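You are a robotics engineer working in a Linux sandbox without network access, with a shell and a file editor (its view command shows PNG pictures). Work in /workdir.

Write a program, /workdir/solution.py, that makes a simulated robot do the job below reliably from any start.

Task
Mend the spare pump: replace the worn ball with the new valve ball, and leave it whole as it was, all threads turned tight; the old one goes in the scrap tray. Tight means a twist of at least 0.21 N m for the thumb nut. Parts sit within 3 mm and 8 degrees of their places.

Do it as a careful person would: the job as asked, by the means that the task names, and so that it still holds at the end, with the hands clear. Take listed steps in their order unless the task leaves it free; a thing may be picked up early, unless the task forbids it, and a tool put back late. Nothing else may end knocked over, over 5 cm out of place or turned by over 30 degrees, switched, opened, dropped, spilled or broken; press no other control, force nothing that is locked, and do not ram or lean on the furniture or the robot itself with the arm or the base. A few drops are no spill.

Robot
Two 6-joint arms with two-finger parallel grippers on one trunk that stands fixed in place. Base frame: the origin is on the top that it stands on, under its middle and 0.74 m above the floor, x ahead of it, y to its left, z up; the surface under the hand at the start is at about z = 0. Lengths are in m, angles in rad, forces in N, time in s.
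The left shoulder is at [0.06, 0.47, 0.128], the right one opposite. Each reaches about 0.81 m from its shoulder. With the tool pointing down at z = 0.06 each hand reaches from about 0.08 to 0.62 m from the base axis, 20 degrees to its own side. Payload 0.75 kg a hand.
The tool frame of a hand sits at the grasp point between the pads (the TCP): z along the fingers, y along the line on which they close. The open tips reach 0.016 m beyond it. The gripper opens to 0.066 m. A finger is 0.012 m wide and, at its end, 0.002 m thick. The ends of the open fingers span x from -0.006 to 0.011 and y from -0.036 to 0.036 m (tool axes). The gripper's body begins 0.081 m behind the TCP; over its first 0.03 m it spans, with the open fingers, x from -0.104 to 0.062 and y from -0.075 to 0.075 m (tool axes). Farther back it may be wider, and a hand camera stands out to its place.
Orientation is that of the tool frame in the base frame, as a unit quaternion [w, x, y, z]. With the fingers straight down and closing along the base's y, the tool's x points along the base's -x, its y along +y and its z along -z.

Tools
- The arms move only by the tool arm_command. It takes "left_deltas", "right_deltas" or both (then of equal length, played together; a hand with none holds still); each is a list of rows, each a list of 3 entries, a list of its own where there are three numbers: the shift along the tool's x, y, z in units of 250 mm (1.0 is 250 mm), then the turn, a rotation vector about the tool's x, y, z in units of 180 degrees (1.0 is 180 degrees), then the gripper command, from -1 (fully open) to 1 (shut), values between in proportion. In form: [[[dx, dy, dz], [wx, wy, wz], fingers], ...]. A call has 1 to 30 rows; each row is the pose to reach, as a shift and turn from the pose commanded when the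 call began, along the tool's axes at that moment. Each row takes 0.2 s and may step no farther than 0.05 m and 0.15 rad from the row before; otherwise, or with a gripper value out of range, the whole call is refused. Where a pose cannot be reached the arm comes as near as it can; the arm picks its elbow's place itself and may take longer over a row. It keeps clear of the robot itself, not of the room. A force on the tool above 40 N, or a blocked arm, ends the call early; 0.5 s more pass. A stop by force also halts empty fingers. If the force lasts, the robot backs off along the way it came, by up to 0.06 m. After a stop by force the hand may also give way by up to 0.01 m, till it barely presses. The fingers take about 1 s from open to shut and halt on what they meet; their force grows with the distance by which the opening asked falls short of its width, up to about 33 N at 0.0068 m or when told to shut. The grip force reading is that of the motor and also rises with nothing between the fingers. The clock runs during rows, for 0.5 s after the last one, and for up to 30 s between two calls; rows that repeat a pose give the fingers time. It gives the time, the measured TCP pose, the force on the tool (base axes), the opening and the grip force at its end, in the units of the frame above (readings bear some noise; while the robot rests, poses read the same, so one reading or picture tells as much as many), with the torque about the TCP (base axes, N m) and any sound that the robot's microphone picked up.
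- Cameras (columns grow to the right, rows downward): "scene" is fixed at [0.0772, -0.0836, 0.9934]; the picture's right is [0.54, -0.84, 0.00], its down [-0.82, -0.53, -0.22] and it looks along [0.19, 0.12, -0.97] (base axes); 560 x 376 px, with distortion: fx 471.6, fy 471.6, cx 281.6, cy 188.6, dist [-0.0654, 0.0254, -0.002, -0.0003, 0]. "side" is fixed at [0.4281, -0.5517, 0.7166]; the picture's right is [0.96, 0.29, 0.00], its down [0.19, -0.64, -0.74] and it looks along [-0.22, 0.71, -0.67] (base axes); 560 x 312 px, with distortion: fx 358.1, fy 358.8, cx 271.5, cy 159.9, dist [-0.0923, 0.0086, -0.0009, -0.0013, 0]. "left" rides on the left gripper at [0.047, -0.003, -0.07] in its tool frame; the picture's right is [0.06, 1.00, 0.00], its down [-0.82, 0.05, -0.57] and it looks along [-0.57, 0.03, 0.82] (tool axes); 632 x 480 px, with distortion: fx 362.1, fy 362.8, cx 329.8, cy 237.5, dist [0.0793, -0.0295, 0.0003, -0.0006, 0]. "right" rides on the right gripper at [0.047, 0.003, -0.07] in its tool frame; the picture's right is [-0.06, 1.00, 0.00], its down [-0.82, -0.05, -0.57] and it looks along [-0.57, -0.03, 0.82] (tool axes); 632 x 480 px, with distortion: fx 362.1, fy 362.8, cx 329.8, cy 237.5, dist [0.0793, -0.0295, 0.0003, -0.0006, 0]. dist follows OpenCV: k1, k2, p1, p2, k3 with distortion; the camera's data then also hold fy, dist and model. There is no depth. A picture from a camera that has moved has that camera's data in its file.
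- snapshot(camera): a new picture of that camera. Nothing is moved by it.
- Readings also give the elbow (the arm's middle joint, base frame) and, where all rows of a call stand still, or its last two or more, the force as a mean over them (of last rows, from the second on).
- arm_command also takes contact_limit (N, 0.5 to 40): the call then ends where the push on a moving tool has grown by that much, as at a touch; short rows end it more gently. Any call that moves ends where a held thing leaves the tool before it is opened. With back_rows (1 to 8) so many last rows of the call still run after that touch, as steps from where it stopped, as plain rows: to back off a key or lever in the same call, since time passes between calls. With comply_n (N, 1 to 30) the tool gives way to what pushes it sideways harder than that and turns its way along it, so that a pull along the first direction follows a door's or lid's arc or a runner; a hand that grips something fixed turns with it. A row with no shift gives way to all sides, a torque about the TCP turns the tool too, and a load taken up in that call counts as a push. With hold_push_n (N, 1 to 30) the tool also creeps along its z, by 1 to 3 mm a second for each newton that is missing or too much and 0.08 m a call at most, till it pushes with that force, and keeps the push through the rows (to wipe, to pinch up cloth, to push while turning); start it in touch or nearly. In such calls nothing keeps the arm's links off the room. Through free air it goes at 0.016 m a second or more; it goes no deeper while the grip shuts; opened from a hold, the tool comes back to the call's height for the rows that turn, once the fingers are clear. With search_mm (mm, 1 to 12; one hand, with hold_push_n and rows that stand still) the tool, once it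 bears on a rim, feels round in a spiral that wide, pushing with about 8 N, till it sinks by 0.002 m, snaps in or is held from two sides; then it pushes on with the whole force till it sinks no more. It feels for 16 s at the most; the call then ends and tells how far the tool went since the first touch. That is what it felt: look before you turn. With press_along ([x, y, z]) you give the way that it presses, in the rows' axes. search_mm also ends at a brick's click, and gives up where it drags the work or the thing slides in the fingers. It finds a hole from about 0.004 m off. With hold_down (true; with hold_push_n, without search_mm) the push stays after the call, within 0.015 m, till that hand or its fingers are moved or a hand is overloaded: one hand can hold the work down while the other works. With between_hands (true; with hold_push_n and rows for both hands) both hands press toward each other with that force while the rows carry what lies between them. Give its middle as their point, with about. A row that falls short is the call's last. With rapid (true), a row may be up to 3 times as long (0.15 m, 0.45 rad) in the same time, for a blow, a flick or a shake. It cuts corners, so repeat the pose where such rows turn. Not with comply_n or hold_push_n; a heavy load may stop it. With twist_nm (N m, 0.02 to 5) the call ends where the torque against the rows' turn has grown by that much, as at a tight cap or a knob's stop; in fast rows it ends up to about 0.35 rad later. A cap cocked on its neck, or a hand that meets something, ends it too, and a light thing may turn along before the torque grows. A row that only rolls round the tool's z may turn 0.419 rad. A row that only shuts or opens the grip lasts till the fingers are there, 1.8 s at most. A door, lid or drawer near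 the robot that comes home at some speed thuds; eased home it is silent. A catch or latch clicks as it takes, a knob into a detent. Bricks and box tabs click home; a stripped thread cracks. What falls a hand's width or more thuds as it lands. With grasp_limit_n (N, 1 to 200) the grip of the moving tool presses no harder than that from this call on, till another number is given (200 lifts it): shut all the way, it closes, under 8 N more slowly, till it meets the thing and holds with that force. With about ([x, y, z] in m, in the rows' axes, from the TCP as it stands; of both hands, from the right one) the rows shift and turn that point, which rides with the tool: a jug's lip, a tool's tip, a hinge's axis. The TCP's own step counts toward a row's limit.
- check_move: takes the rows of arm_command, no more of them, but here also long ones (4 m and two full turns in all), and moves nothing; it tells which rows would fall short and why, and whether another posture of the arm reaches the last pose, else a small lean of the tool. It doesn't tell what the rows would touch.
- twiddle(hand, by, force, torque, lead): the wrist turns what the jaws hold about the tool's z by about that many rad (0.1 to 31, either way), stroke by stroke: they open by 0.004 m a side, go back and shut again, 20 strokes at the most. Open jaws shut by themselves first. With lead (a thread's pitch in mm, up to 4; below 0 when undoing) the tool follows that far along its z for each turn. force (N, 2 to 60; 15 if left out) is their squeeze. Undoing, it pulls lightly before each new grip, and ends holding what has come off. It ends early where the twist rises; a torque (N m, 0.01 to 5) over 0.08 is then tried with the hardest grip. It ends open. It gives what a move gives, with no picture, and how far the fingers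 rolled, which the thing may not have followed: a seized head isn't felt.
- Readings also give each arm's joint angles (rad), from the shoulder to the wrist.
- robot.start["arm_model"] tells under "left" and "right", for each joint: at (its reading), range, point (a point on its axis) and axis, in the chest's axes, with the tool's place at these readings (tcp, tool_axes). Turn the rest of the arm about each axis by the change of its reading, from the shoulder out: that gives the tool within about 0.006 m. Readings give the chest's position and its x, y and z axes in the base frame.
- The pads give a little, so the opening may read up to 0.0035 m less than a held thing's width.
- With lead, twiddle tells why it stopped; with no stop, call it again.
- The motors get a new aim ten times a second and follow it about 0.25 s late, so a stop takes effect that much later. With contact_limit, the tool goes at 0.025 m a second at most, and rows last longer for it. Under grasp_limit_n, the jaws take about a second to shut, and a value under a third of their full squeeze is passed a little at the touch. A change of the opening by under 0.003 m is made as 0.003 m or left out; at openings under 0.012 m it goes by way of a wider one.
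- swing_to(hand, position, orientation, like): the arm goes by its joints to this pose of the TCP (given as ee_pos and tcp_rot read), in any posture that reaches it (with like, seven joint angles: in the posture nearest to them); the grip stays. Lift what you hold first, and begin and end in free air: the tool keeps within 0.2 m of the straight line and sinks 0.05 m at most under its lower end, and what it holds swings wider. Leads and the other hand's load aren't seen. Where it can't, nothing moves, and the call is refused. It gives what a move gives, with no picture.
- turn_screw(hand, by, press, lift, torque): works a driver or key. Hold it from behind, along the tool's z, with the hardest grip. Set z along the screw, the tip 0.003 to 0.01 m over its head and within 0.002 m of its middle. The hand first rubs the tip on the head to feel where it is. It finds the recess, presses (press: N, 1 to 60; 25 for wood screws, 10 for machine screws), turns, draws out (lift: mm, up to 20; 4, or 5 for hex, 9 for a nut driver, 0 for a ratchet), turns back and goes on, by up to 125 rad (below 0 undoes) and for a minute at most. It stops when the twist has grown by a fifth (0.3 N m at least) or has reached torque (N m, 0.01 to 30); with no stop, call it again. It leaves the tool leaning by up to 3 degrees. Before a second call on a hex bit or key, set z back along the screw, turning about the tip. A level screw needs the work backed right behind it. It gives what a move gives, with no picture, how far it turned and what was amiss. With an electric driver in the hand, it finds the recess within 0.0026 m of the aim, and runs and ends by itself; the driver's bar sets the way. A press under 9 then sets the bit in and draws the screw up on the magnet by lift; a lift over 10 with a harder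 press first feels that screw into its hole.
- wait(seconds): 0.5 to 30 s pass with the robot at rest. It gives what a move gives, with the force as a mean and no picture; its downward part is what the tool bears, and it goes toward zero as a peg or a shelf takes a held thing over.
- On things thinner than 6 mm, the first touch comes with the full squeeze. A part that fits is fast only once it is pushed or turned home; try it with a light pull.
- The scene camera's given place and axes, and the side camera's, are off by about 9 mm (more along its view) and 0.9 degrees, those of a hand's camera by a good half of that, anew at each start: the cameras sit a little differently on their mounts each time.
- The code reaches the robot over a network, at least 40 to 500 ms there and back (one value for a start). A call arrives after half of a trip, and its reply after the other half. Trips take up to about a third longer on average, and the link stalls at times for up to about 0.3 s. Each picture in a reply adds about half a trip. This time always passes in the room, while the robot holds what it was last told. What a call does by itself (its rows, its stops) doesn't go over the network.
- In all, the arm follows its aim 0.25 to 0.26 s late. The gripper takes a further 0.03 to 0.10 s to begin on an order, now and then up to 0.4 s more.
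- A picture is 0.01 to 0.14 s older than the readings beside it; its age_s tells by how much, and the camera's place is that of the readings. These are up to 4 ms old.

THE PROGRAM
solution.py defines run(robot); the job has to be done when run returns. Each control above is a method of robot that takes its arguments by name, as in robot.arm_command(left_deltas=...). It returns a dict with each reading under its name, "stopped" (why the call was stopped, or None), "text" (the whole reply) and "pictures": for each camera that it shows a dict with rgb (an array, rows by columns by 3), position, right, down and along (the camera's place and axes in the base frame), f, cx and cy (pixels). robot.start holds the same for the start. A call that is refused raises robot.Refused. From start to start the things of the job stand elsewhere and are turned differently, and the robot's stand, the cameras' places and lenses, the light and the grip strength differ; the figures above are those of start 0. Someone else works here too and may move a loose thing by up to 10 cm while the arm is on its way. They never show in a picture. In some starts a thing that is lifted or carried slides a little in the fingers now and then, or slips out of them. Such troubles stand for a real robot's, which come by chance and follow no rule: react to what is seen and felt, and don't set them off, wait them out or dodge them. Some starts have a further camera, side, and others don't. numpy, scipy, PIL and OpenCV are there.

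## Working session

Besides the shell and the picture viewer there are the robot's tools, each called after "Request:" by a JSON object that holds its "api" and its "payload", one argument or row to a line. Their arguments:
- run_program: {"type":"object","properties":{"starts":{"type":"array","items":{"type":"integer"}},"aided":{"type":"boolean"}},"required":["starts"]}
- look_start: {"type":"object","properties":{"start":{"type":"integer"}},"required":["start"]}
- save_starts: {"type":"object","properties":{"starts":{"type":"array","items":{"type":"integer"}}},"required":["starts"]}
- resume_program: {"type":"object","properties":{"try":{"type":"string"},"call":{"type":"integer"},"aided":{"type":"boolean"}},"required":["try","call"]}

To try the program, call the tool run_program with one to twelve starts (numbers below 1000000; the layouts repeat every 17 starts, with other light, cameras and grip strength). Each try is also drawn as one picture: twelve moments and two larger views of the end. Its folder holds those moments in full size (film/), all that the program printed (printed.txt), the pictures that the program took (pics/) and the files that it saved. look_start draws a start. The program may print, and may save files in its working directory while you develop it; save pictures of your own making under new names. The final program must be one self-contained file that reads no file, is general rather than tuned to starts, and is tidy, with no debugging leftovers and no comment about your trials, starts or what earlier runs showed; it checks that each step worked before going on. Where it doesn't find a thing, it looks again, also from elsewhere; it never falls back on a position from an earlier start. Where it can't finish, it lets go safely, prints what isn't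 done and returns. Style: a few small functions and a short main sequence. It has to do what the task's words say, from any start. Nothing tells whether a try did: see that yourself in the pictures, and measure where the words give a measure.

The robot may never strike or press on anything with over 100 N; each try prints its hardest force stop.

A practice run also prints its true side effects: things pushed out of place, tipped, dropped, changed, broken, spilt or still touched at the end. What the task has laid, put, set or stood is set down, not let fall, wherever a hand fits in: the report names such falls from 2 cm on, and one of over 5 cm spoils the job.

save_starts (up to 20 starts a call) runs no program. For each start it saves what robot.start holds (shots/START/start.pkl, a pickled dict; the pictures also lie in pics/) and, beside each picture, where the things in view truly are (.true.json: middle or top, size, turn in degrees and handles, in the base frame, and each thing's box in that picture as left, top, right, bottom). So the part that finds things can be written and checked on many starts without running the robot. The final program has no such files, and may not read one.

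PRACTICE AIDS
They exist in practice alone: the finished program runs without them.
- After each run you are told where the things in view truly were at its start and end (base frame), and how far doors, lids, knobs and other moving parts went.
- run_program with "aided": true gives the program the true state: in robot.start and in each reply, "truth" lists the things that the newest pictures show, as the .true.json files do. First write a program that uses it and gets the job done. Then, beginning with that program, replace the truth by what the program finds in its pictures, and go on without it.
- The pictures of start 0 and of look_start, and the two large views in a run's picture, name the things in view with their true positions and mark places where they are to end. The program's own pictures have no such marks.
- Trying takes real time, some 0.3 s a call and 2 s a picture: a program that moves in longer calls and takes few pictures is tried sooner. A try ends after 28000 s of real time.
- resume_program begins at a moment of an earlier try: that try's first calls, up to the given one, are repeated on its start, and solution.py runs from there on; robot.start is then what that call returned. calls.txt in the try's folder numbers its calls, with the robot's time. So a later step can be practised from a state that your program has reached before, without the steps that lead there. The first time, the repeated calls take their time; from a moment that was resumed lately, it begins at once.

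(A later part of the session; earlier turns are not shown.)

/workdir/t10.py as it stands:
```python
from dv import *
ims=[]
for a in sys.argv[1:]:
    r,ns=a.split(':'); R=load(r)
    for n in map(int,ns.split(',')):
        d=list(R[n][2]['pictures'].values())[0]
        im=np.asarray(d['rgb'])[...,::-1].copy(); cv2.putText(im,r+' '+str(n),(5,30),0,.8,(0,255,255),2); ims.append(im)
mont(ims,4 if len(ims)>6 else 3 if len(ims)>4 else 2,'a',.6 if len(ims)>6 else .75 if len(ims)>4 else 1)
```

View /workdir/view/a.jpg

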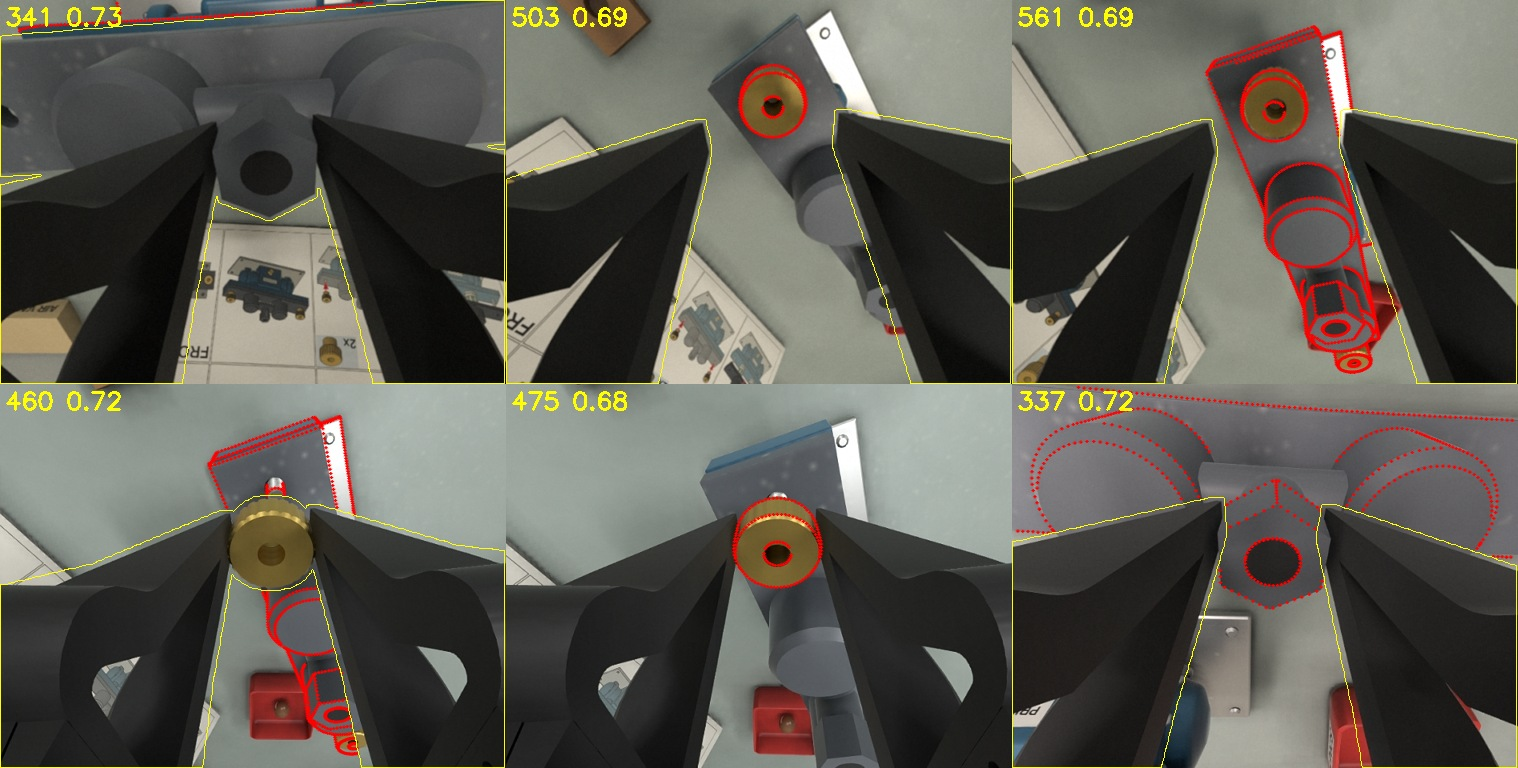

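```bash
cd /workdir && for r in runs/012* runs/010_start15; do echo $r; grep -B1 "held manifold" $r/log.txt | grep -v '^--' | cut -d' ' -f1,3- | sed 's/  */ /g' | paste - - | cut -c1-170; done; python3 t10.py $(for r in 012_start1 012_start13 012_start5 012_start7 010_start0 010_start15; do echo $r:$(grep "held manifold" runs/$r/log.txt | head -1 | cut -d' ' -f1 | tr -d '#'); done)
```

```text
runs/012_start1
#331 err right -3.6,2.0,-1.5 -1.9,-0.3,-2.9	#331 held manifold [ -3. 1. 148.2] tilt [0.1 0.5] yaw -1.0 true [ -3. 3. 181.] 1
#333 err right -3.7,1.9,-1.3 -2.1,-0.3,-2.8	#333 held manifold [ 0.9 0.3 139.7] tilt [0.1 0.6] yaw 0.0 true [ 1. 3. 173.] 1
#336 err right -3.6,2.3,-1.1 -2.1,-0.3,-2.7	#336 held manifold [ 0.1 -0.6 127.2] tilt [0.6 0.7] yaw -0.0 true [ 1. 2. 161.] 1
runs/012_start13
#339 err left -0.9,-1.3,-0.8 1.4,-0.4,-1.3	#339 held manifold [ -1.6 1.8 152.4] tilt [ 1. -0.6] yaw 0.7 true [ -1. 0. 185.] 1
#343 err left -0.7,-1.4,-1.0 1.4,-0.4,-0.8	#343 held manifold [ -0.9 -0.6 136.6] tilt [ 0.4 -0.7] yaw 0.3 true [ 0. -2. 170.] 1
#345 err left -0.8,-1.4,-1.0 1.4,-0.4,-1.0	#345 held manifold [ -1.1 -0.4 131.3] tilt [ 0.4 -0.7] yaw 0.3 true [ 0. -2. 165.] 1
runs/012_start5
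#325 err left -2.7,-0.2,0.4 2.3,-0.3,2.6	#325 held manifold [ 0.3 2.8 151.8] tilt [-0. -1.7] yaw -0.3 true [ 1. 1. 184.] 2
#327 err left -2.5,-0.4,1.0 2.4,-0.3,2.5	#327 held manifold [ 0.1 -0.6 142.9] tilt [-0.1 -1.1] yaw 0.1 true [ 1. -2. 175.] 1
#330 err left -2.6,-0.4,1.0 2.5,-0.2,2.4	#330 held manifold [ -0.7 -0.2 132.3] tilt [ 0.5 -0.6] yaw 0.1 true [ 1. -1. 165.] 1
runs/012_start7
#339 err right 1.3,12.0,-1.5 0.9,-2.5,0.3	#339 held manifold [ 0.6 0.8 143.9] tilt [0.4 1.1] yaw -0.1 true [ 1. 2. 179.] 1
#341 err right 1.3,12.6,-1.9 0.9,-2.5,0.3	#341 held manifold [ 0.1 0.6 130.7] tilt [0.5 1.6] yaw 0.1 true [ 1. 2. 165.] 2
#343 err right 1.1,13.1,-1.9 0.9,-2.3,0.6	#343 held manifold [ -1.8 -0.4 126.2] tilt [0.5 0.6] yaw 0.4 true [ -1. 0. 162.] 1
runs/010_start15
#355 err left -0.5,-1.8,1.4 0.3,-0.4,-2.8	#355 held manifold [ -1. 2.3 148.2] tilt [ 0.6 -1.7] yaw -0.0 true [ 0. 2. 181.] 1
#357 err left -0.3,-1.5,1.1 0.2,-0.3,-2.8	#357 held manifold [ 0.1 -2.2 129.5] tilt [ 0.2 -1.2] yaw 0.0 true [ 1. -2. 163.] 1
#364 err left -0.3,-1.5,1.4 0.3,-0.2,-2.9	#364 held manifold [ 0.2 0.4 128.4] tilt [ 0.2 -0.8] yaw 0.1 true [ 0. 1. 162.] 0
```

```bash
cd /workdir && ls && wc -l src/*.py dev/*.py && cat mk.sh sm.sh lg.sh ed.py
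```

```text
__pycache__
an1.py
an2.py
an3.py
ba.py
dev
dv.py
ed.py
fing.pkl
fing.py
fing2.py
fing3.py
lag.pkl
lg.sh
mk.sh
mock.py
mont.py
p1.py
pics
rp.py
runs
shots
sm.sh
solution.py
src
src_v1
start0
t1.py
t10.py
t11.py
t12.py
t13.py
t2.py
t3.py
t4.py
t5.py
t6.py
t7.py
t8.py
t9.py
tab.py
tmp_res.pkl
view
   77 src/10_geom.py
   72 src/20_shape.py
   26 src/25_parts.py
  262 src/30_vision.py
  244 src/40_arm.py
   66 src/50_scene.py
  142 src/60_bench.py
  217 src/70_find.py
  235 src/80_steps.py
   23 dev/e1.py
   25 dev/e2.py
   24 dev/e3.py
   16 dev/e4.py
   41 dev/e5.py
   22 dev/e6.py
   57 dev/lib0.py
   52 dev/m1.py
   56 dev/rec.py
 1657 total
#!/bin/bash
# mk.sh main.py [rec path] [calls]
( cat src/[0-8]*.py $1; if [ -n "$2" ]; then echo "REPLAY=('/workdir/runs/$2/rec.pkl',$3)"; else echo "REPLAY=()"; fi; cat dev/rec.py ) > solution.py
python3 -m py_compile solution.py; date
#!/bin/bash
# summary of runs
for r in "$@"; do echo "== $r"; python3 - $r <<'P'
import re,sys,numpy as np
L=open(sys.argv[1]+'/log.txt').read().split('\n'); fits=[];mf=(0,'')
for l in L:
    w=l.split()
    if len(w)<3: continue
    t=re.sub(r'\s+',' ',w[0]+' '+' '.join(w[2:])).replace('[ ','[')
    m=re.search(r' f (-?\d+),(-?\d+),(-?\d+)',l)
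    if m: mf=max(mf,(round(np.linalg.norm(list(map(int,m.groups())))),t[:110]))
    if w[2]=='fit': fits.append((w[0],int(w[3]),float(w[4])))
    elif w[2]=='hold':
        d=np.array(w[3].split(','),float); a=np.array(w[4].split(','),float)
        if np.linalg.norm(d)>3.5 or np.linalg.norm(a)>3: print(t[:60])
    elif w[2] in('tight','MISHAP','stuck','found','recognised','redness','red','Traceback'): print(t[:150])
    elif w[2] in('arm_command','swing_to') and not re.search("torque grew|N.\\]$",l): print(t[:260])
best={}
for n,k,s in fits: best[n,k]=max(best.get((n,k),0),s)
print('low fits',[(n,k,s) for (n,k),s in best.items() if s<.76][:14]); print('max force',mf)
P
done
#!/bin/bash
# lg.sh run from to [exclude-regex]
awk -v a=$2 -v b=$3 '{n=substr($1,2)+0; if(n>=a&&n<=b){$2="";print}}' runs/$1/log.txt | grep -vE "N.\]$|${4:-zzzz}" | sed 's/  */ /g; s/\[ /[/g' | cut -c1-${5:-330}
import glob
def rep(a,b,n=1):
    hits=[f for f in glob.glob('/workdir/src/*.py') if a in open(f).read()]
    assert len(hits)==1,(hits,a); s=open(hits[0]).read(); assert s.count(a)==n,(s.count(a),a); open(hits[0],'w').write(s.replace(a,b))
def fn(name,new):
    """replace a whole def (by name) with new text"""
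    import ast
    hits=[]
    for f in glob.glob('/workdir/src/*.py'):
        for node in ast.walk(ast.parse(open(f).read())):
            if isinstance(node,(ast.FunctionDef,ast.ClassDef)) and node.name==name: hits.append((f,node))
    assert len(hits)==1,(name,hits); f,node=hits[0]; L=open(f).read().split('\n')
    L[node.lineno-1:node.end_lineno]=new.strip('\n').split('\n'); open(f,'w').write('\n'.join(L))
```

```bash
cd /workdir && cat src/10_geom.py src/20_shape.py src/25_parts.py src/30_vision.py
```

```text
import contextlib
import copy
import itertools

import cv2
import numpy as np
from scipy.spatial.transform import Rotation

MM = 0.001
UP = np.array([0.0, 0.0, 1.0])


class Trouble(Exception):
    """The job cannot go on."""


class Mishap(Trouble):
    """A step did not work out and may be tried again."""


# ---------------------------------------------------------------- poses

def pose(place=(0, 0, 0), turn=(0, 0, 0)):
    """A 4 x 4 pose from a place and a rotation vector."""
    frame = np.eye(4)
    frame[:3, :3] = cv2.Rodrigues(np.array(turn, float))[0]
    frame[:3, 3] = place
    return frame


def inv(frame):
    return np.linalg.inv(frame)


def apply(frame, points):
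    return np.asarray(points) @ frame[:3, :3].T + frame[:3, 3]


def nudged(frame, change):
    """The frame shifted by change[:3] and turned about its origin by change[3:], in its parent's axes."""
    result = pose(frame[:3, 3] + change[:3], change[3:] if len(change) > 3 else (0, 0, 0))
    result[:3, :3] = result[:3, :3] @ frame[:3, :3]
    return result


def raised(frame, height):
    return nudged(frame, UP * height)


def backed(tool, distance):
    return tool @ pose(-UP * distance)


def gap(start, end):
    """The change with which nudged takes start to end."""
    return np.r_[end[:3, 3] - start[:3, 3], Rotation.from_matrix(end[:3, :3] @ start[:3, :3].T).as_rotvec()]


def size(vector):
    return np.linalg.norm(vector, axis=-1)


def unit(vector):
    return vector / np.maximum(size(vector), 1e-12)[..., None]


def heading(frame):
    return np.arctan2(-frame[0, 1], frame[1, 1])


def angle(one, other):
    return np.arctan2(size(np.cross(one, other)), np.dot(one, other))


def downward(place, yaw=0.0):
    """The tool pose with the fingers straight down; at yaw 0 they close along y."""
    return pose(place, (0, 0, yaw)) @ pose(turn=(0, np.pi, 0))


# ---------------------------------------------------------------- shapes

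class Solid:
    """A convex body through stacked rings of corners: its faces, and points along its edges."""

    def __init__(self, rings, drawn=True):
        rings = np.array(rings) * MM
        ahead = np.roll(rings, -1, 1)
        walls = unit(np.cross(ahead[:-1] - rings[:-1], rings[1:] - rings[:-1]))
        lid = np.broadcast_to(unit(rings[-1].mean(0) - rings[0].mean(0)), rings[:1].shape)
        faces = np.concatenate([-lid, walls, lid])
        self.corners = rings.reshape(-1, 3)
        self.normals = np.vstack([-lid[0, 0], *walls, lid[0, 0]])
        self.offsets = np.sum(self.normals * np.vstack([rings[0, 0], *rings[:-1], rings[-1, 0]]), 1)
        edges = np.concatenate([np.stack([rings, ahead, faces[:-1], faces[1:]], 2),
                                np.stack([rings[:-1], rings[1:], np.roll(walls, 1, 1), walls], 2)])
        start, end, one, other = edges.reshape(-1, 4, 3).transpose(1, 0, 2)
        counts = np.maximum(1, np.round(size(end - start) / (2 * MM))).astype(int) * drawn
        index = np.repeat(np.arange(len(counts)), counts)
        share = (np.cumsum(counts)[index] - np.arange(len(index)) - 0.5) / counts[index]
        run = (end - start)[index]
        self.edges = np.stack([start[index] + share[:, None] * run, unit(run), one[index], other[index]], 1)

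    def at(self, frame):
        """A copy of the body at another pose."""
        other = copy.copy(self)
        other.corners = apply(frame, self.corners)
        other.normals = self.normals @ frame[:3, :3].T
        other.offsets = self.offsets + other.normals @ frame[:3, 3]
        other.edges = self.edges @ frame[:3, :3].T
        other.edges[:, 0] += frame[:3, 3]
        return other

    def distances(self, points):
        return (points @ self.normals.T - self.offsets).max(-1)

    def hides(self, points, eye):
        """Which points lie behind or in the body, as seen from the eye."""
        out = points @ self.normals.T - self.offsets + 0.05 * MM
        rate = (eye - points) @ self.normals.T + 1e-12
        share = -out / rate
        return np.where(rate < 0, share, 0).max(1).clip(0) < np.where(rate > 0, share, 1).min(1)


def turned(profile, y=0.0, sides=40, x=0.0, drawn=True):
    """An upright body of revolution, or a prism, from (radius, height) pairs in mm."""
    angles = np.arange(sides) * 2 * np.pi / sides
    return Solid([[(x + r * np.cos(a), y + r * np.sin(a), z) for a in angles] for r, z in profile], drawn)


def block(half_x, half_y, low, high, drawn=True):
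    """An upright box, in mm."""
    corners = ((1, 1), (-1, 1), (-1, -1), (1, -1))
    return Solid([[(a * half_x, b * half_y, z) for a, b in corners] for z in (low, high)], drawn)


def placed(shape, frame):
    return [solid.at(frame) for solid in shape]


def outline(shape, eye):
    """Points on the outlines and creases of a list of solids that the eye sees, and their directions."""
    points, along, one, other = np.concatenate([solid.edges for solid in shape]).transpose(1, 0, 2)
    view = unit(eye - points)
    first, second = np.sum(one * view, 1), np.sum(other * view, 1)
    crease = (np.sum(one * other, 1) < 0.85) & (np.minimum(first, second) > 0.15)
    index = np.flatnonzero(((first > 0) != (second > 0)) | crease)
    for solid in shape:
        index = index[~solid.hides(points[index], eye)]
    return points[index], along[index]


# ---------------------------------------------------------------- the parts, each upright on its own origin

DECK, PLATE, COLLAR, STUD_Y, SEAT_Y = np.array([88, 10, 8, 110, 45]) * MM
THREAD, PITCH, BALL_RADIUS = np.array([8, 1.25, 11]) * MM
TIGHT = 0.21

BODY = [block(27, 128, 72, 88), block(51.2, 110, 0, 4), block(37, 36, 8, 66, False), block(30, 88, 8, 68, False)]
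BODY += [turned([(4, 88), (4, 113)], y, sides=16) for y in (110, -110)]
BODY += [turned([(17.5, 88), (17.5, 96)], y) for y in (45, -45)]
MANIFOLD = [block(27, 128, 0, 10), turned([(15, 50), (15, 68)], sides=6), turned([(6.8, 68), (6.8, 68.06)]),
            block(12, 25, 18, 42, False), block(9, 9, 40, 50, False)]
MANIFOLD += [turned([(23.6, 10), (23.6, 43.3), (20, 47.3)], y) for y in (45, -45)]
NUT = [turned([(8.5, 0), (8.5, 13)]), turned([(13.85, 13), (13.85, 22.4), (13.15, 24)], sides=72),
       turned([(4.3, -0.06), (4.3, 24.06)], sides=30)]
CAGE = [turned([(17, 0.1), (17, 27.7), (14.4, 30.2)]), turned([(8.85, 30.2), (8.85, 30.26)], sides=24)]
BALL = [turned([(11 * np.sin(a), -11 * np.cos(a)) for a in np.linspace(0.1, np.pi - 0.1, 16)], sides=30)]
TRAY = [block(45, 60, 0, 4)]
TRAY += [block(2, 60, 0, 30).at(pose((x, 0, 0))) for x in (-0.043, 0.043)]
TRAY += [block(45, 2, 0, 30).at(pose((0, y, 0))) for y in (-0.058, 0.058)]
REST = [block(20, 75, 0, 12)]
LEAFLET = [Solid([[(96, 210, 0), (-96, 210, 0), (-96, -210, 0), (96, -210, 0)],
                  [(46, 210, 265), (42, 210, 265), (42, -210, 265), (46, -210, 265)]], False)]
ROBOT = [turned([(55, 0), (55, 12), (40, 45)], sides=12), turned([(26, 0), (26, 800)], sides=12)]
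ROBOT += [turned([(105, 0), (105, 30), (70, 180)], y, 12, 60) for y in (470, -470)]


# ---------------------------------------------------------------- pictures

BORDER = 35


class Picture:
    """A picture with its lens; frame is the camera's pose and blind marks the pixels to ignore.

    hue holds the log ratios of red to green and of green to blue, less those of the table (the cast).
    """

    def __init__(self, data, cast=None):
        self.rgb = np.asarray(data["rgb"], np.float32)[..., :3]
        self.lens = np.array([[data["f"], 0, data["cx"]], [0, data.get("fy", data["f"]), data["cy"]], [0, 0, 1]])
        self.dist = np.array(data.get("dist", np.zeros(5)), float)
        self.frame = pose(data["position"], Rotation.from_matrix(
            np.array([data["right"], data["down"], data["along"]]).T).as_rotvec())
        self.blind = np.zeros(self.rgb.shape[:2], np.uint8)
        self.tone = np.log(cv2.GaussianBlur(self.rgb, (0, 0), 0.7) + 0.6 * np.median(self.rgb))
        hue = -np.diff(np.log(cv2.GaussianBlur(self.rgb, (0, 0), 0.8) + 4))
        self.cast = np.median(hue[self.rgb[..., 1] >= np.median(self.rgb[..., 1])], 0) if cast is None else cast
        glare = self.rgb[..., :1] > 243
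        self.hue = (hue - self.cast) * np.where(glare, np.float32(1.8), np.float32(1))

    def pixels(self, points):
        """Where points given in the camera's frame show."""
        x, y = np.moveaxis((points[..., :2] / np.maximum(points[..., 2:], 1e-3)).clip(-1.3, 1.3), -1, 0)
        k1, k2, p1, p2, k3 = self.dist
        r = x * x + y * y
        bulge = 1 + r * (k1 + r * (k2 + r * k3))
        bent = np.stack([x * bulge + 2 * p1 * x * y + p2 * (r + 2 * x * x),
                         y * bulge + 2 * p2 * x * y + p1 * (r + 2 * y * y)], -1)
        return bent * np.diag(self.lens)[:2] + self.lens[:2, 2]

    def shows_at(self, points):
        """Where points given in the base frame show."""
        return self.pixels(apply(inv(self.frame), points))

    def rays(self, pixels):
        flat = cv2.undistortPoints(np.reshape(pixels, (-1, 1, 2)).astype(float), self.lens, self.dist)[:, 0]
        return unit(np.c_[flat, np.ones(len(flat))]) @ self.frame[:3, :3].T

    def on_level(self, pixels, height):
        """The points at a given height that pixels show."""
        rays = self.rays(pixels)
        return self.frame[:3, 3] + rays * (height - self.frame[2, 3]) / np.minimum(rays[:, 2:], -0.01)

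    def clear(self, pixels):
        """Which pixels lie in the picture and are not to be ignored."""
        inner = pixels.clip(3, np.array(self.blind.shape[::-1]) - 4)
        column, row = np.moveaxis(np.round(inner).astype(int), -1, 0)
        return np.all(inner == pixels, -1) & (self.blind[row, column] == 0)

    def mask(self, shape, margin=0):
        """The pixels that a shape given in the base frame covers."""
        mask = np.zeros_like(self.blind)
        for solid in shape:
            cover(mask, self, apply(inv(self.frame), solid.corners))
        return cv2.dilate(mask, np.ones((2 * margin + 1,) * 2))

    def without(self, shape, margin=4):
        """The same picture with a shape's pixels ignored as well."""
        other = copy.copy(self)
        other.blind = self.blind | self.mask(shape, margin)
        return other

    def edges_across(self, pixels, normals, reach):
        """Offsets along the normals at which edges lie, and their strengths from 0 to 1."""
        steps = np.arange(-reach - 2, reach + 2.1)
        line = pixels[:, None] + steps[:, None] * normals[:, None]
        aside = (normals[:, ::-1] * (1, -1))[:, None]
        tone = np.mean([sample(self.tone, line + k * aside) for k in (-1.5, 0, 1.5)], 0)
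        slope = contrast(tone[:, 2:] - tone[:, :-2])
        before, here, after = slope[:, :-2], slope[:, 1:-1], slope[:, 2:]
        offsets = steps[2:-2] + ((after - before) / np.maximum(4 * here - 2 * before - 2 * after, 1e-9)).clip(-1, 1)
        return offsets, np.where((here >= before) & (here > after), edginess(here), 0)


def sample(image, pixels):
    return cv2.remap(image, pixels.astype(np.float32), None, cv2.INTER_LINEAR, borderMode=cv2.BORDER_REPLICATE)


def contrast(change):
    """The size of a change of tone; hue counts for more than brightness."""
    grey = change.mean(-1)
    return np.sqrt(grey ** 2 + 2 * np.sum((change - grey[..., None]) ** 2, -1))


def edginess(slope):
    excess = np.maximum(slope - 0.012, 0)
    return excess / (excess + 0.04)


def traced(picture, points, along, seen):
    """For edge points of a thing at the pose seen (camera frame): those in view, their pixels and normals."""
    pixels = picture.pixels(apply(seen, points))
    run = picture.pixels(apply(seen, points + along * 1e-4)) - pixels
    keep = picture.clear(pixels)
    return points[keep], pixels[keep], unit(run[keep])[:, ::-1] * (1, -1)


def fit_edges(picture, edges, seen, leeway, reaches=(10, 6, 3, 2), prior=None):
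    """Move a thing's pose in the camera frame till its edges lie on the picture's.

    edges(eye) gives its edge points; leeway is how far it may be from the prior along and about its own axes.
    Returns the pose, the share of the edge points that found an edge, and the fit's information matrix.
    """
    prior = seen if prior is None else prior
    stiffness = np.diag(np.array(leeway, float) ** -2)
    share, information = 0.0, np.zeros((6, 6))
    for reach in reaches:
        points, pixels, normals = traced(picture, *edges(inv(seen)[:3, 3]), seen)
        if len(points) < 12:
            return seen, 0.0, information
        offsets, strengths = picture.edges_across(pixels, normals, reach)

        def shifts(frame):
            return np.sum((picture.pixels(apply(frame, points)) - pixels) * normals, 1)

        slopes = np.array([shifts(seen @ pose(d[:3], d[3:])) for d in np.eye(6) * 1e-5]).T / 1e-5
        for spread in np.array([0.6, 0.45, 0.35, 0.3]) * reach:
            misses = offsets - shifts(seen)[:, None]
            votes = strengths / (1 + (misses / spread) ** 2 / 2) ** 2
            best = np.arange(len(votes)), (votes * strengths).argmax(1)
            weighted = slopes.T * votes[best] / (2 * spread) ** 2
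            information = weighted @ slopes
            change = np.linalg.solve(information + stiffness,
                                     weighted @ misses[best] + stiffness @ gap(np.eye(4), inv(seen) @ prior))
            seen = seen @ pose(change[:3], change[3:])
        share = np.mean((strengths[best] > 0.15) & (np.abs(misses[best]) < 1.2))
    return seen, share, information


def edge_maps(picture):
    """Half-size maps of the picture's edges, one for each of twelve directions."""
    down, right = np.gradient(cv2.pyrDown(picture.tone), axis=(0, 1))
    maps = []
    for slant in np.arange(12) * np.pi / 12:
        across = contrast(right * np.cos(slant) + down * np.sin(slant))
        along = contrast(down * np.cos(slant) - right * np.sin(slant))
        found = edginess(2 * (across - 2 * along)) * (picture.blind[::2, ::2] == 0)
        maps.append(np.pad(cv2.GaussianBlur(cv2.dilate(found, np.ones((3, 3))), (0, 0), 1), BORDER))
    return maps


def shifted_guesses(picture, maps, edges, seen, reach, count):
    """The poses, shifted across the view by up to reach pixels, at which a thing's edges meet most edges."""
    points, pixels, normals = traced(picture, *edges(inv(seen)[:3, 3]), seen)
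    if len(points) < 12:
        return []
    span = reach // 2
    score = np.zeros((2 * span + 1,) * 2)
    bins = np.round(np.arctan2(normals[:, 1], normals[:, 0]) * 12 / np.pi).astype(int) % 12
    for (u, v), k in zip(np.round(pixels / 2).astype(int) + BORDER, bins):
        score += maps[k][v - span:v + span + 1, u - span:u + span + 1]
    peaks = np.argwhere(score == cv2.dilate(score, np.ones((7, 7))))
    peaks = peaks[np.argsort(-score[tuple(peaks.T)])[:count]]
    scale = 2 * np.median(apply(seen, points)[:, 2]) / picture.lens[0, 0]
    return [pose(((u - span) * scale, (v - span) * scale, 0)) @ seen for v, u in peaks]


def finger_edges(opening):
    """Points on the three straight lines of each finger's outline, in the tool frame."""
    lines = [((8.2, 3.2, 14.1), (16.0, 18.4, -23.4), 25), ((5.8, 0, 16.5), (-0.9, 0, 16.6), 12),
             ((-2.9, 0.2, 14.6), (-15.4, 3.5, -21.4), 30)]
    points = np.vstack([np.linspace(a, b, count) for a, b, count in lines]) * MM + (0, opening / 2, 0)
    along = np.vstack([[unit(np.subtract(b, a))] * count for a, b, count in lines])
    return np.vstack([points, points * (1, -1, 1)]), np.vstack([along, along * (1, -1, 1)])


def finger_mask(picture, mount, opening):
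    """The pixels that the fingers cover, with a margin."""
    tip = [(7.7, 0, 16.6), (7.7, 2.2, 16.6), (-2.2, 0, 16.6), (-2.2, 2.2, 16.6)]
    middle = [(17, 4, -28), (17, 20.5, -28), (-18, 4, -28), (-18, 20.5, -28)]
    root = [(21, 5, -42), (21, 34, -42), (-30, 5, -68), (10, 40, -68), (10, 5, -68)]
    mask = np.zeros_like(picture.blind)
    for corners in (tip + middle, middle + root):
        for side in (1, -1):
            points = (np.array(corners) * MM + (0, opening / 2, 0)) * (1, side, 1)
            cover(mask, picture, apply(inv(mount), points))
    return cv2.dilate(mask, np.ones((9, 9)))


def cover(mask, picture, corners):
    """Mark the pixels of the convex body with these corners (camera frame)."""
    if len(corners) < 12:
        corners = np.linspace(corners[:, None], corners[None], 30).reshape(-1, 3)
    corners = corners[corners[:, 2] > 0.75 * np.abs(corners[:, :2]).max(1)]
    if len(corners):
        cv2.fillConvexPoly(mask, cv2.convexHull(np.round(picture.pixels(corners)).astype(np.int32)), 255)


def camera_mount(picture, nominal, opening):
    """The camera's pose on the hand, from the outline of the dark open fingers, and how well it fits."""
    grey = picture.rgb.mean(2)
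    dark = np.percentile(grey, 20)
    tone = picture.tone
    picture.tone = np.dstack([cv2.GaussianBlur(grey, (0, 0), 0.7).clip(1.7 * dark) / np.median(grey)] * 3)

    def edges(_):
        return finger_edges(opening)

    maps = edge_maps(picture)
    fits = [fit_edges(picture, edges, guess, [0.01] * 3 + [0.006] * 3, (20, 12, 6, 3, 2), inv(nominal))
            for depth in (-0.008, 0, 0.008)
            for guess in shifted_guesses(picture, maps, edges, pose((0, 0, depth)) @ inv(nominal), 50, 2)]
    picture.tone = tone
    seen, share, _ = max(fits, key=lambda fit: fit[1])
    return inv(seen), share


def locate(picture, shape, seen, leeway, enough=0.7, reaches=(14, 10, 6, 4, 3, 2)):
    """A shape's pose in the camera frame, sought in ever wider circles round the expected one; or None."""
    def edges(eye):
        return outline(shape, eye)

    def rounds():
        yield [seen]
        maps, pivot = edge_maps(picture), pose(apply(inv(seen), (0, 0, 0.1)))
        yield shifted_guesses(picture, maps, edges, seen, 70, 3)
        for turn in np.vstack([np.diag(leeway[3:]), -np.diag(leeway[3:])])[[2, 5, 0, 3, 1, 4]]:
            if size(turn) > 0.03:
                yield shifted_guesses(picture, maps, edges, seen @ pivot @ pose(turn=1.4 * turn) @ inv(pivot), 70, 2)

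    for guesses in rounds():
        fits = [fit_edges(picture, edges, guess, leeway, reaches, seen) for guess in guesses]
        found, share, information = max(fits, key=lambda fit: fit[1], default=(None, 0, None))
        DEBUG(picture, shape, found, share, information)  #D
        if share >= enough:
            return found
    return None


HUES = {"table": (0, 0), "carton": (0.16, 0.22), "wood": (0.31, 0.3), "brass": (0.17, 0.5),
        "green": (-0.7, 0.52), "red": (1.0, 0.02), "blue": (-0.6, -0.3)}


def coloured(picture, colour):
    """The pixels that are slate grey, white, or nearer to the named hue than to any other."""
    grey = picture.rgb.mean(2)
    if colour == "slate":
        marked = (picture.hue[..., 1] < -0.04) & (picture.hue[..., 0] > -0.15) & (grey > 0.45 * np.median(grey))
    elif colour == "white":
        marked = cv2.GaussianBlur(grey, (0, 0), 1) > 1.08 * cv2.medianBlur(np.uint8(grey), 75)
    else:
        nearest = np.argmin([size(picture.hue - np.float32(hue)) for hue in HUES.values()], 0)
        marked = nearest == list(HUES).index(colour)
    return marked & (picture.blind == 0)


def patches(picture, colour, height, least, most):
    """The middles of the patches of a colour that lie at a height and whose area is in a range (cm2), largest first."""
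    found = []
    for contour in cv2.findContours(coloured(picture, colour).astype(np.uint8), cv2.RETR_LIST, 1)[0]:
        rim = np.concatenate([contour + corner for corner in itertools.product((-0.5, 0.5), repeat=2)])
        points = picture.on_level(rim, height)[:, :2].astype(np.float32)
        area = cv2.contourArea(cv2.convexHull(points)) * 1e4
        if least < area < most and cv2.contourArea(contour, oriented=True) <= 0:
            found.append((area, cv2.minAreaRect(points)[0]))
    return [np.array([*middle, height]) for _, middle in sorted(found, reverse=True)]
```

```bash
cd /workdir && cat src/40_arm.py src/50_scene.py
```

```text
# ---------------------------------------------------------------- the arms

WIDE, WRIST, LINKS, STRETCH, CRUISE, ROLL = 0.066, 0.2, 0.606, 0.596, 0.225, 2.9


def hand_points(opening):
    """Points on the fingers, the camera, the gripper's body and the wrist, in the tool frame."""
    finger = np.linspace([(8, 2, 16), (-3, 2, 16), (8, 0, 16), (-3, 0, 16)],
                         [(21, 34, -55), (-27, 34, -55), (21, 5, -55), (-27, 5, -55)], 8)
    finger = finger.reshape(-1, 3) + (0, opening / MM / 2, 0)
    boxes = (np.mgrid[25:72:3j, -22:22:3j, -58:-57], np.mgrid[-104:62:8j, -75:75:7j, -111:-81:2j],
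             np.mgrid[-55:55:3j, -55:55:3j, -240:-140:4j])
    return np.vstack([finger, finger * (1, -1, 1), *(box.reshape(3, -1).T for box in boxes)]) * MM


def lean_of(tool):
    """The turn that takes the fingers from straight down to their direction."""
    return unit(np.cross(-UP, tool[:3, 2])) * angle(-UP, tool[:3, 2])


class Arm:
    """One arm. aim is the commanded pose of its tool, read what the motors tell, tool where it truly is.

    load is the part in its fingers and hold that part's pose in the tool frame.
    """

    def __init__(self, robot, side):
        self.robot, self.side, self.sign = robot, side, 1 if side == "left" else -1
        self.shoulder = np.add(robot.start["arm_model"][side]["point"][1], robot.start["chest position"])
        self.mount = (pose((0.047, -0.0029 * self.sign, -0.07), (0, 0, -0.06 * self.sign))
                      @ pose(turn=(0, -np.radians(35), 0)) @ pose(turn=(0, 0, np.pi / 2)))
        self.home = downward(self.shoulder * (1, 0.9, 0) + (0.22, 0, 0.27))
        self.error = np.zeros((2, 3))
        self.opening, self.cast, self.load, self.hold = WIDE, None, None, np.eye(4)
        self.note(robot.start)
        self.aim, self.unsure = self.read, True

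    def note(self, reply):
        turn = Rotation.from_quat(np.roll(reply[self.side + "_tcp_rot"], -1)).as_rotvec()
        self.read = pose(reply[self.side + "_ee_pos"], turn)
        self.force = np.array(reply[self.side + "_force"])
        self.torque = np.array(reply[self.side + "_ft_torque"])
        self.width = reply[self.side + "_gripper_width"]
        self.joints = reply[self.side + "_joint angles"]
        self.stopped = reply["stopped"]

    def bearing(self, place):
        return np.arctan2(place[1] - self.shoulder[1], place[0] - self.shoulder[0])

    def plane(self, frame):
        """The axes that turn with the arm; the error of the readings is kept in these."""
        return pose(turn=UP * self.bearing(frame[:3, 3]))[:3, :3]

    def error_at(self, frame):
        return (self.error @ self.plane(frame).T).ravel()

    @property
    def tool(self):
        return nudged(self.read, self.error_at(self.read))

    @tool.setter
    def tool(self, frame):
        self.error = gap(self.read, frame).reshape(2, 3) @ self.plane(frame)

    def posture(self, frame):
        """A tool pose as place, lean (2) and the wrist's roll from the middle of its range."""
        lean = lean_of(frame)
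        roll = heading(pose(turn=-lean) @ frame) - self.bearing(frame[:3, 3])
        return np.r_[frame[:3, 3], lean[:2], (roll + np.pi) % (2 * np.pi) - np.pi]

    def frame(self, posture):
        return nudged(downward(posture[:3], posture[5] + self.bearing(posture)), np.r_[0, 0, 0, posture[3:5], 0])

    def stretch(self, frame):
        return size(frame[:3, 3] - WRIST * frame[:3, 2] - self.shoulder)

    def strain(self, frame):
        """A cost for the wrist's roll and the arm's stretch, steep near its limit."""
        return 0.3 * abs(self.posture(frame)[5]) + 8 * self.stretch(frame) + 300 * max(0, self.stretch(frame) - 0.58)

    def reaches(self, goal):
        """Whether the arm gets to a tool pose clear of the mast and with its wrist well within its range."""
        frame = nudged(goal, -self.error_at(goal))
        wrist = frame[:3, 3] - WRIST * frame[:3, 2] - self.shoulder
        mast = size(np.linspace(self.shoulder, self.shoulder + wrist, 20)[:, :2]).min()
        if not 0.22 < size(wrist) < STRETCH or size(wrist[:2]) < 0.12 or mast < 0.075:
            return False
        slope = np.arcsin(unit(wrist)[2]) - np.arccos(size(wrist) / LINKS)
        bend = slope - np.arctan2(frame[2, 2], frame[:2, 2] @ unit(wrist[:2]))
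        return 0.3 < bend < 2.12 and abs(self.posture(frame)[5]) < 2.7 - size(lean_of(frame))

    def within_reach(self, frame):
        """The pose, leaned as far as it takes for the arm to reach it."""
        axis = unit(np.cross(frame[:3, 2], frame[:3, 3] - self.shoulder))
        for _ in range(150):
            if self.stretch(frame) <= STRETCH:
                return frame
            frame = nudged(frame, np.r_[0, 0, 0, 0.008 * axis])
        raise Trouble(f"the {self.side} arm does not reach {frame[:3, 3].round(2)}")

    def path(self, start, goals):
        """Poses from start through the goals, each no more than a row from the last."""
        frames = []
        for a, b in itertools.pairwise(map(self.posture, [start, *goals])):
            turn = size((b - a)[3:5]) + abs(b[5] + self.bearing(b) - a[5] - self.bearing(a))
            count = int(max(size((b - a)[:3]) / 0.04, turn / 0.13) + 0.999)
            frames += [self.within_reach(self.frame(p)) for p in np.linspace(a, b, count + 1)[1:]]
        return frames

    def send(self, changes, **options):
        """Play rows of shifts and turns in the tool's axes."""
        rows = [[list(change[:3] / 0.25), list(change[3:] / np.pi), 1 - 2 * self.opening / WIDE] for change in changes]
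        self.note(self.robot.arm_command(**{self.side + "_deltas": rows}, **options))
        self.aim = self.aim @ pose(changes[-1][:3], changes[-1][3:])
        lag = gap(self.read, self.aim)
        if self.stopped or "hold_push_n" in options or size(lag[:3]) > 0.05 or size(lag[3:]) > 0.15:
            self.aim, self.unsure = self.read, True
        self.mind_load()

    def mind_load(self):
        """Keep track of the load; one that is gone has fallen somewhere along the last move."""
        if self.load and self.holding():
            self.load.frame = self.tool @ self.hold
        elif self.load:
            part = self.unload()
            part.frame, part.lost = pose((part.frame[:3, 3] + self.tool[:3, 3]) / 2, UP * heading(part.frame)), True
            raise Mishap(f"the {part.name} slipped out of the fingers")

    def play(self, frames, **options):
        """Command these poses one after the other."""
        rows = [self.aim]
        for frame in frames:
            start, change = rows[-1], gap(rows[-1], frame)
            count = int(max(size(change[:3]) / 0.048, size(change[3:]) / 0.145)) + 1
            rows += [nudged(start, change * (k + 1) / count) for k in range(count)]
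        for first in range(1, len(rows), 20):
            self.send([gap(np.eye(4), inv(self.aim) @ row) for row in rows[first:first + 20]], **options)
            if self.stopped:
                raise Mishap(f"the {self.side} arm was stopped: {self.stopped}")

    def move(self, *goals):
        """Take the true tool through the goals; it comes to rest a few millimetres off."""
        self.play(self.path(self.aim, [nudged(goal, -self.error_at(goal)) for goal in goals]))

    def travel(self, goal):
        """Go up, across and down, or straight to a goal close by."""
        away = gap(self.tool, goal)
        height = CRUISE + 0.4 * self.hold[2, 3] if size(away[:2]) > 0.02 or size(away[3:]) > 0.3 else 0
        self.move(*(raised(frame, max(0, height - frame[2, 3])) for frame in (self.tool, goal)), goal)

    def go_home(self):
        """Get out of the way; after a stop, a swing on the spot makes the commanded pose known again."""
        if size(gap(self.tool, self.home)[:3]) > 0.05:
            self.travel(self.home)
        if self.unsure:
            turn = np.roll(Rotation.from_matrix(self.home[:3, :3]).as_quat(), 1)
            self.note(self.robot.swing_to(hand=self.side, position=list(self.home[:3, 3]), orientation=list(turn),
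                                          like=list(self.joints)))
            self.aim, self.unsure = self.home, False

    def miss(self, goal):
        """How far the load, or the empty tool, is from where it would be with the tool at the goal."""
        return gap(self.tool @ self.hold, goal @ self.hold)

    def nudge(self, change):
        self.play([self.within_reach(nudged(self.aim @ self.hold, change) @ inv(self.hold))])

    def settle(self, goal, across, upright, tries):
        """Work off what the joints' friction has left between the tool and the goal; give way to what is in the way."""
        for _ in range(tries):
            miss = self.miss(goal)
            st(self, 'settle ' + g6(miss))  #D
            if self.force[2] > 9:
                miss[2] = 4 * MM
                goal = raised(goal, self.tool[2, 3] + MM - goal[2, 3])
            elif size(miss[:2]) < across and abs(miss[2]) < upright or size(self.force) > 18:
                break
            self.nudge(miss * (0.8, 0.8, 0.8 * (abs(miss[2]) > upright / 2), 0.3, 0.3, 0.8))

    def lower(self, goal):
        """Sink to the goal in small steps; True where something bears the load before that."""
        free = self.force[2]
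        for _ in range(40):
            miss, height = self.miss(goal), self.read[2, 3]
            if miss[2] > -1.5 * MM:
                break
            self.nudge(np.r_[miss[:2] * 0.7, -3 * MM, miss[3:] * 0.5])
            st(self, 'lower ' + g6(self.miss(goal)))  #D
            if height - self.read[2, 3] > 2 * MM:
                free = min(self.force[2], free + 1)
            if self.force[2] - max(free, 0) > 6:
                return True
        return False

    def lift(self, height):
        """Draw the load straight up in small steps; False where it is held fast."""
        start, aim = self.tool, self.aim
        for _ in range(40):
            miss = self.miss(start)
            st(self, 'lift ' + g6(miss))  #D
            if -miss[2] > height:
                return True
            if self.force[2] < -12.5 - self.load.weight:
                break
            self.nudge(np.r_[miss[:2] * 0.7, 4 * MM if -miss[2] < 3 * MM else 7 * MM])
        self.play([aim])
        return False

    def grip(self, opening, **options):
        self.opening = opening
        self.send([np.zeros(6)], **options)

    def holding(self):
        return self.width > self.opening + 2 * MM

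    def unload(self):
        part, self.load, self.hold = self.load, None, np.eye(4)
        return part

    def roll_to(self, roll, shift=(0, 0, 0), **options):
        """Turn about the tool's own axis, shifting a little on the way."""
        turn = roll - self.posture(self.aim)[5]
        change = np.r_[shift @ self.aim[:3, :3], 0, 0, -turn]
        self.send(np.linspace(np.zeros(6), change, int(abs(turn) / 0.415) + 2)[1:], **options)

    def look(self):
        picture = Picture(self.robot.snapshot(camera=self.side)["pictures"][self.side], self.cast)
        picture.frame = self.tool @ self.mount
        picture.blind = finger_mask(picture, self.mount, self.width)
        return picture

    def calibrate(self):
        """Learn how the camera sits on the hand, from the open fingers; against another background if need be."""
        for yaw in (0, -0.7, 0.7, -1.4):
            self.move(nudged(self.home, np.r_[0, 0, 0, UP * yaw * self.sign]))
            picture = Picture(self.robot.snapshot(camera=self.side)["pictures"][self.side])
            mount, share = camera_mount(picture, self.mount, self.width)
            say('mount', share)  #D
            if share > 0.65:
                self.mount, self.cast = mount, picture.cast
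                return
        raise Trouble(f"the {self.side} hand's camera does not make out the fingers")


# ---------------------------------------------------------------- the table

CELL = 0.005
GRID = np.dstack(np.meshgrid(np.arange(-0.06, 0.66, CELL), np.arange(-0.6, 0.6, CELL), 0, indexing="ij"))


def bare_table(picture):
    """For each grid cell, how far the bare table reaches round it."""
    pixels = picture.shows_at(GRID)
    tone = sample(cv2.GaussianBlur(picture.tone, (0, 0), 1), pixels)
    slope = np.hypot(*map(contrast, np.gradient(tone, axis=(0, 1))))
    even = (slope < max(0.018, 3 * np.median(slope))) & picture.clear(pixels)
    _, labels, stats, _ = cv2.connectedComponentsWithStats(cv2.medianBlur(even.astype(np.uint8), 3), connectivity=4)
    areas = np.r_[0, stats[1:, cv2.CC_STAT_AREA]]
    table = areas[labels] > areas.max() / 6
    return cv2.distanceTransform(np.pad(table, 1).astype(np.uint8), cv2.DIST_L2, 5)[1:-1, 1:-1] * CELL


def find_leaflet(picture):
    """The pose at which the leaflet's border is brighter inside than outside."""
    rise = unit(np.array([0.138, 0, 0.265]))
    border = [((-0.096, y, 0), rise) for y in np.linspace(-0.19, 0.19, 14)]
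    border += [((-0.096, 0.21 * side, 0) + rise * up, (0, -side, 0))
               for side in (1, -1) for up in np.linspace(0.02, 0.2, 6)]
    points, inward = np.moveaxis(np.array(border), 1, 0)
    places = GRID[70::2, 60:-60:2].reshape(-1, 1, 3)
    grey = picture.tone.mean(2)
    best = []
    for yaw in np.radians(np.arange(-45, 46, 2)):
        inner, outer = (sample(grey, picture.shows_at(places + apply(pose(turn=UP * yaw), points + inward * step)))
                        for step in (0.007, -0.011))
        score = (inner - outer).clip(-0.05, 0.08).mean(1)
        best.append((score.max(), pose(places[score.argmax(), 0], UP * yaw)))
    return max(best, key=lambda entry: entry[0])[1]


def find_slab(picture, marked, half_x, half_y, height):
    """The pose of a level rectangle that the marked pixels fill at a height, or None."""
    pixels = picture.shows_at(GRID + UP * height)
    evidence = np.float32((2 * sample(np.float32(marked), pixels) - 1) * picture.clear(pixels))
    offsets = GRID[:61, :61] - GRID[30, 30]
    best = [(0.3, None)]
    for yaw in np.radians(np.arange(-90, 90, 2)):
        out = (np.abs(apply(pose(turn=-UP * yaw), offsets)[..., :2]) - (half_x, half_y)).max(2)
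        inside, wider = ((0.5 - (out - margin) / CELL).clip(0, 1) for margin in (0, 0.015))
        score = (cv2.filter2D(evidence, -1, inside, borderType=cv2.BORDER_CONSTANT)
                 - cv2.filter2D(evidence.clip(0), -1, wider - inside, borderType=cv2.BORDER_CONSTANT)) / inside.sum()
        best.append((score.max(), pose(GRID.reshape(-1, 3)[score.argmax()], UP * yaw)))
    return max(best, key=lambda entry: entry[0])[1]


def find_tray(picture):
    return find_slab(picture, coloured(picture, "red"), 0.045, 0.06, 0.02)


def find_pump(picture):
    """The pose of the whole pump, from the manifold's plate with the nuts on it, or None."""
    whole = BODY + placed(MANIFOLD, pose(UP * DECK))
    whole += [solid for y in (STUD_Y, -STUD_Y) for solid in placed(NUT, pose((0, y, DECK + PLATE)))]
    frame = find_slab(picture, coloured(picture, "slate") | coloured(picture, "brass"), 0.027, 0.128, DECK + PLATE)
    if frame is None:
        return None
    seen = locate(picture, whole, inv(picture.frame) @ frame, (0.01, 0.01, 0.01, 0.005, 0.005, 0.1), 0.6, (4, 3, 2, 2))
    return None if seen is None else picture.frame @ seen
```

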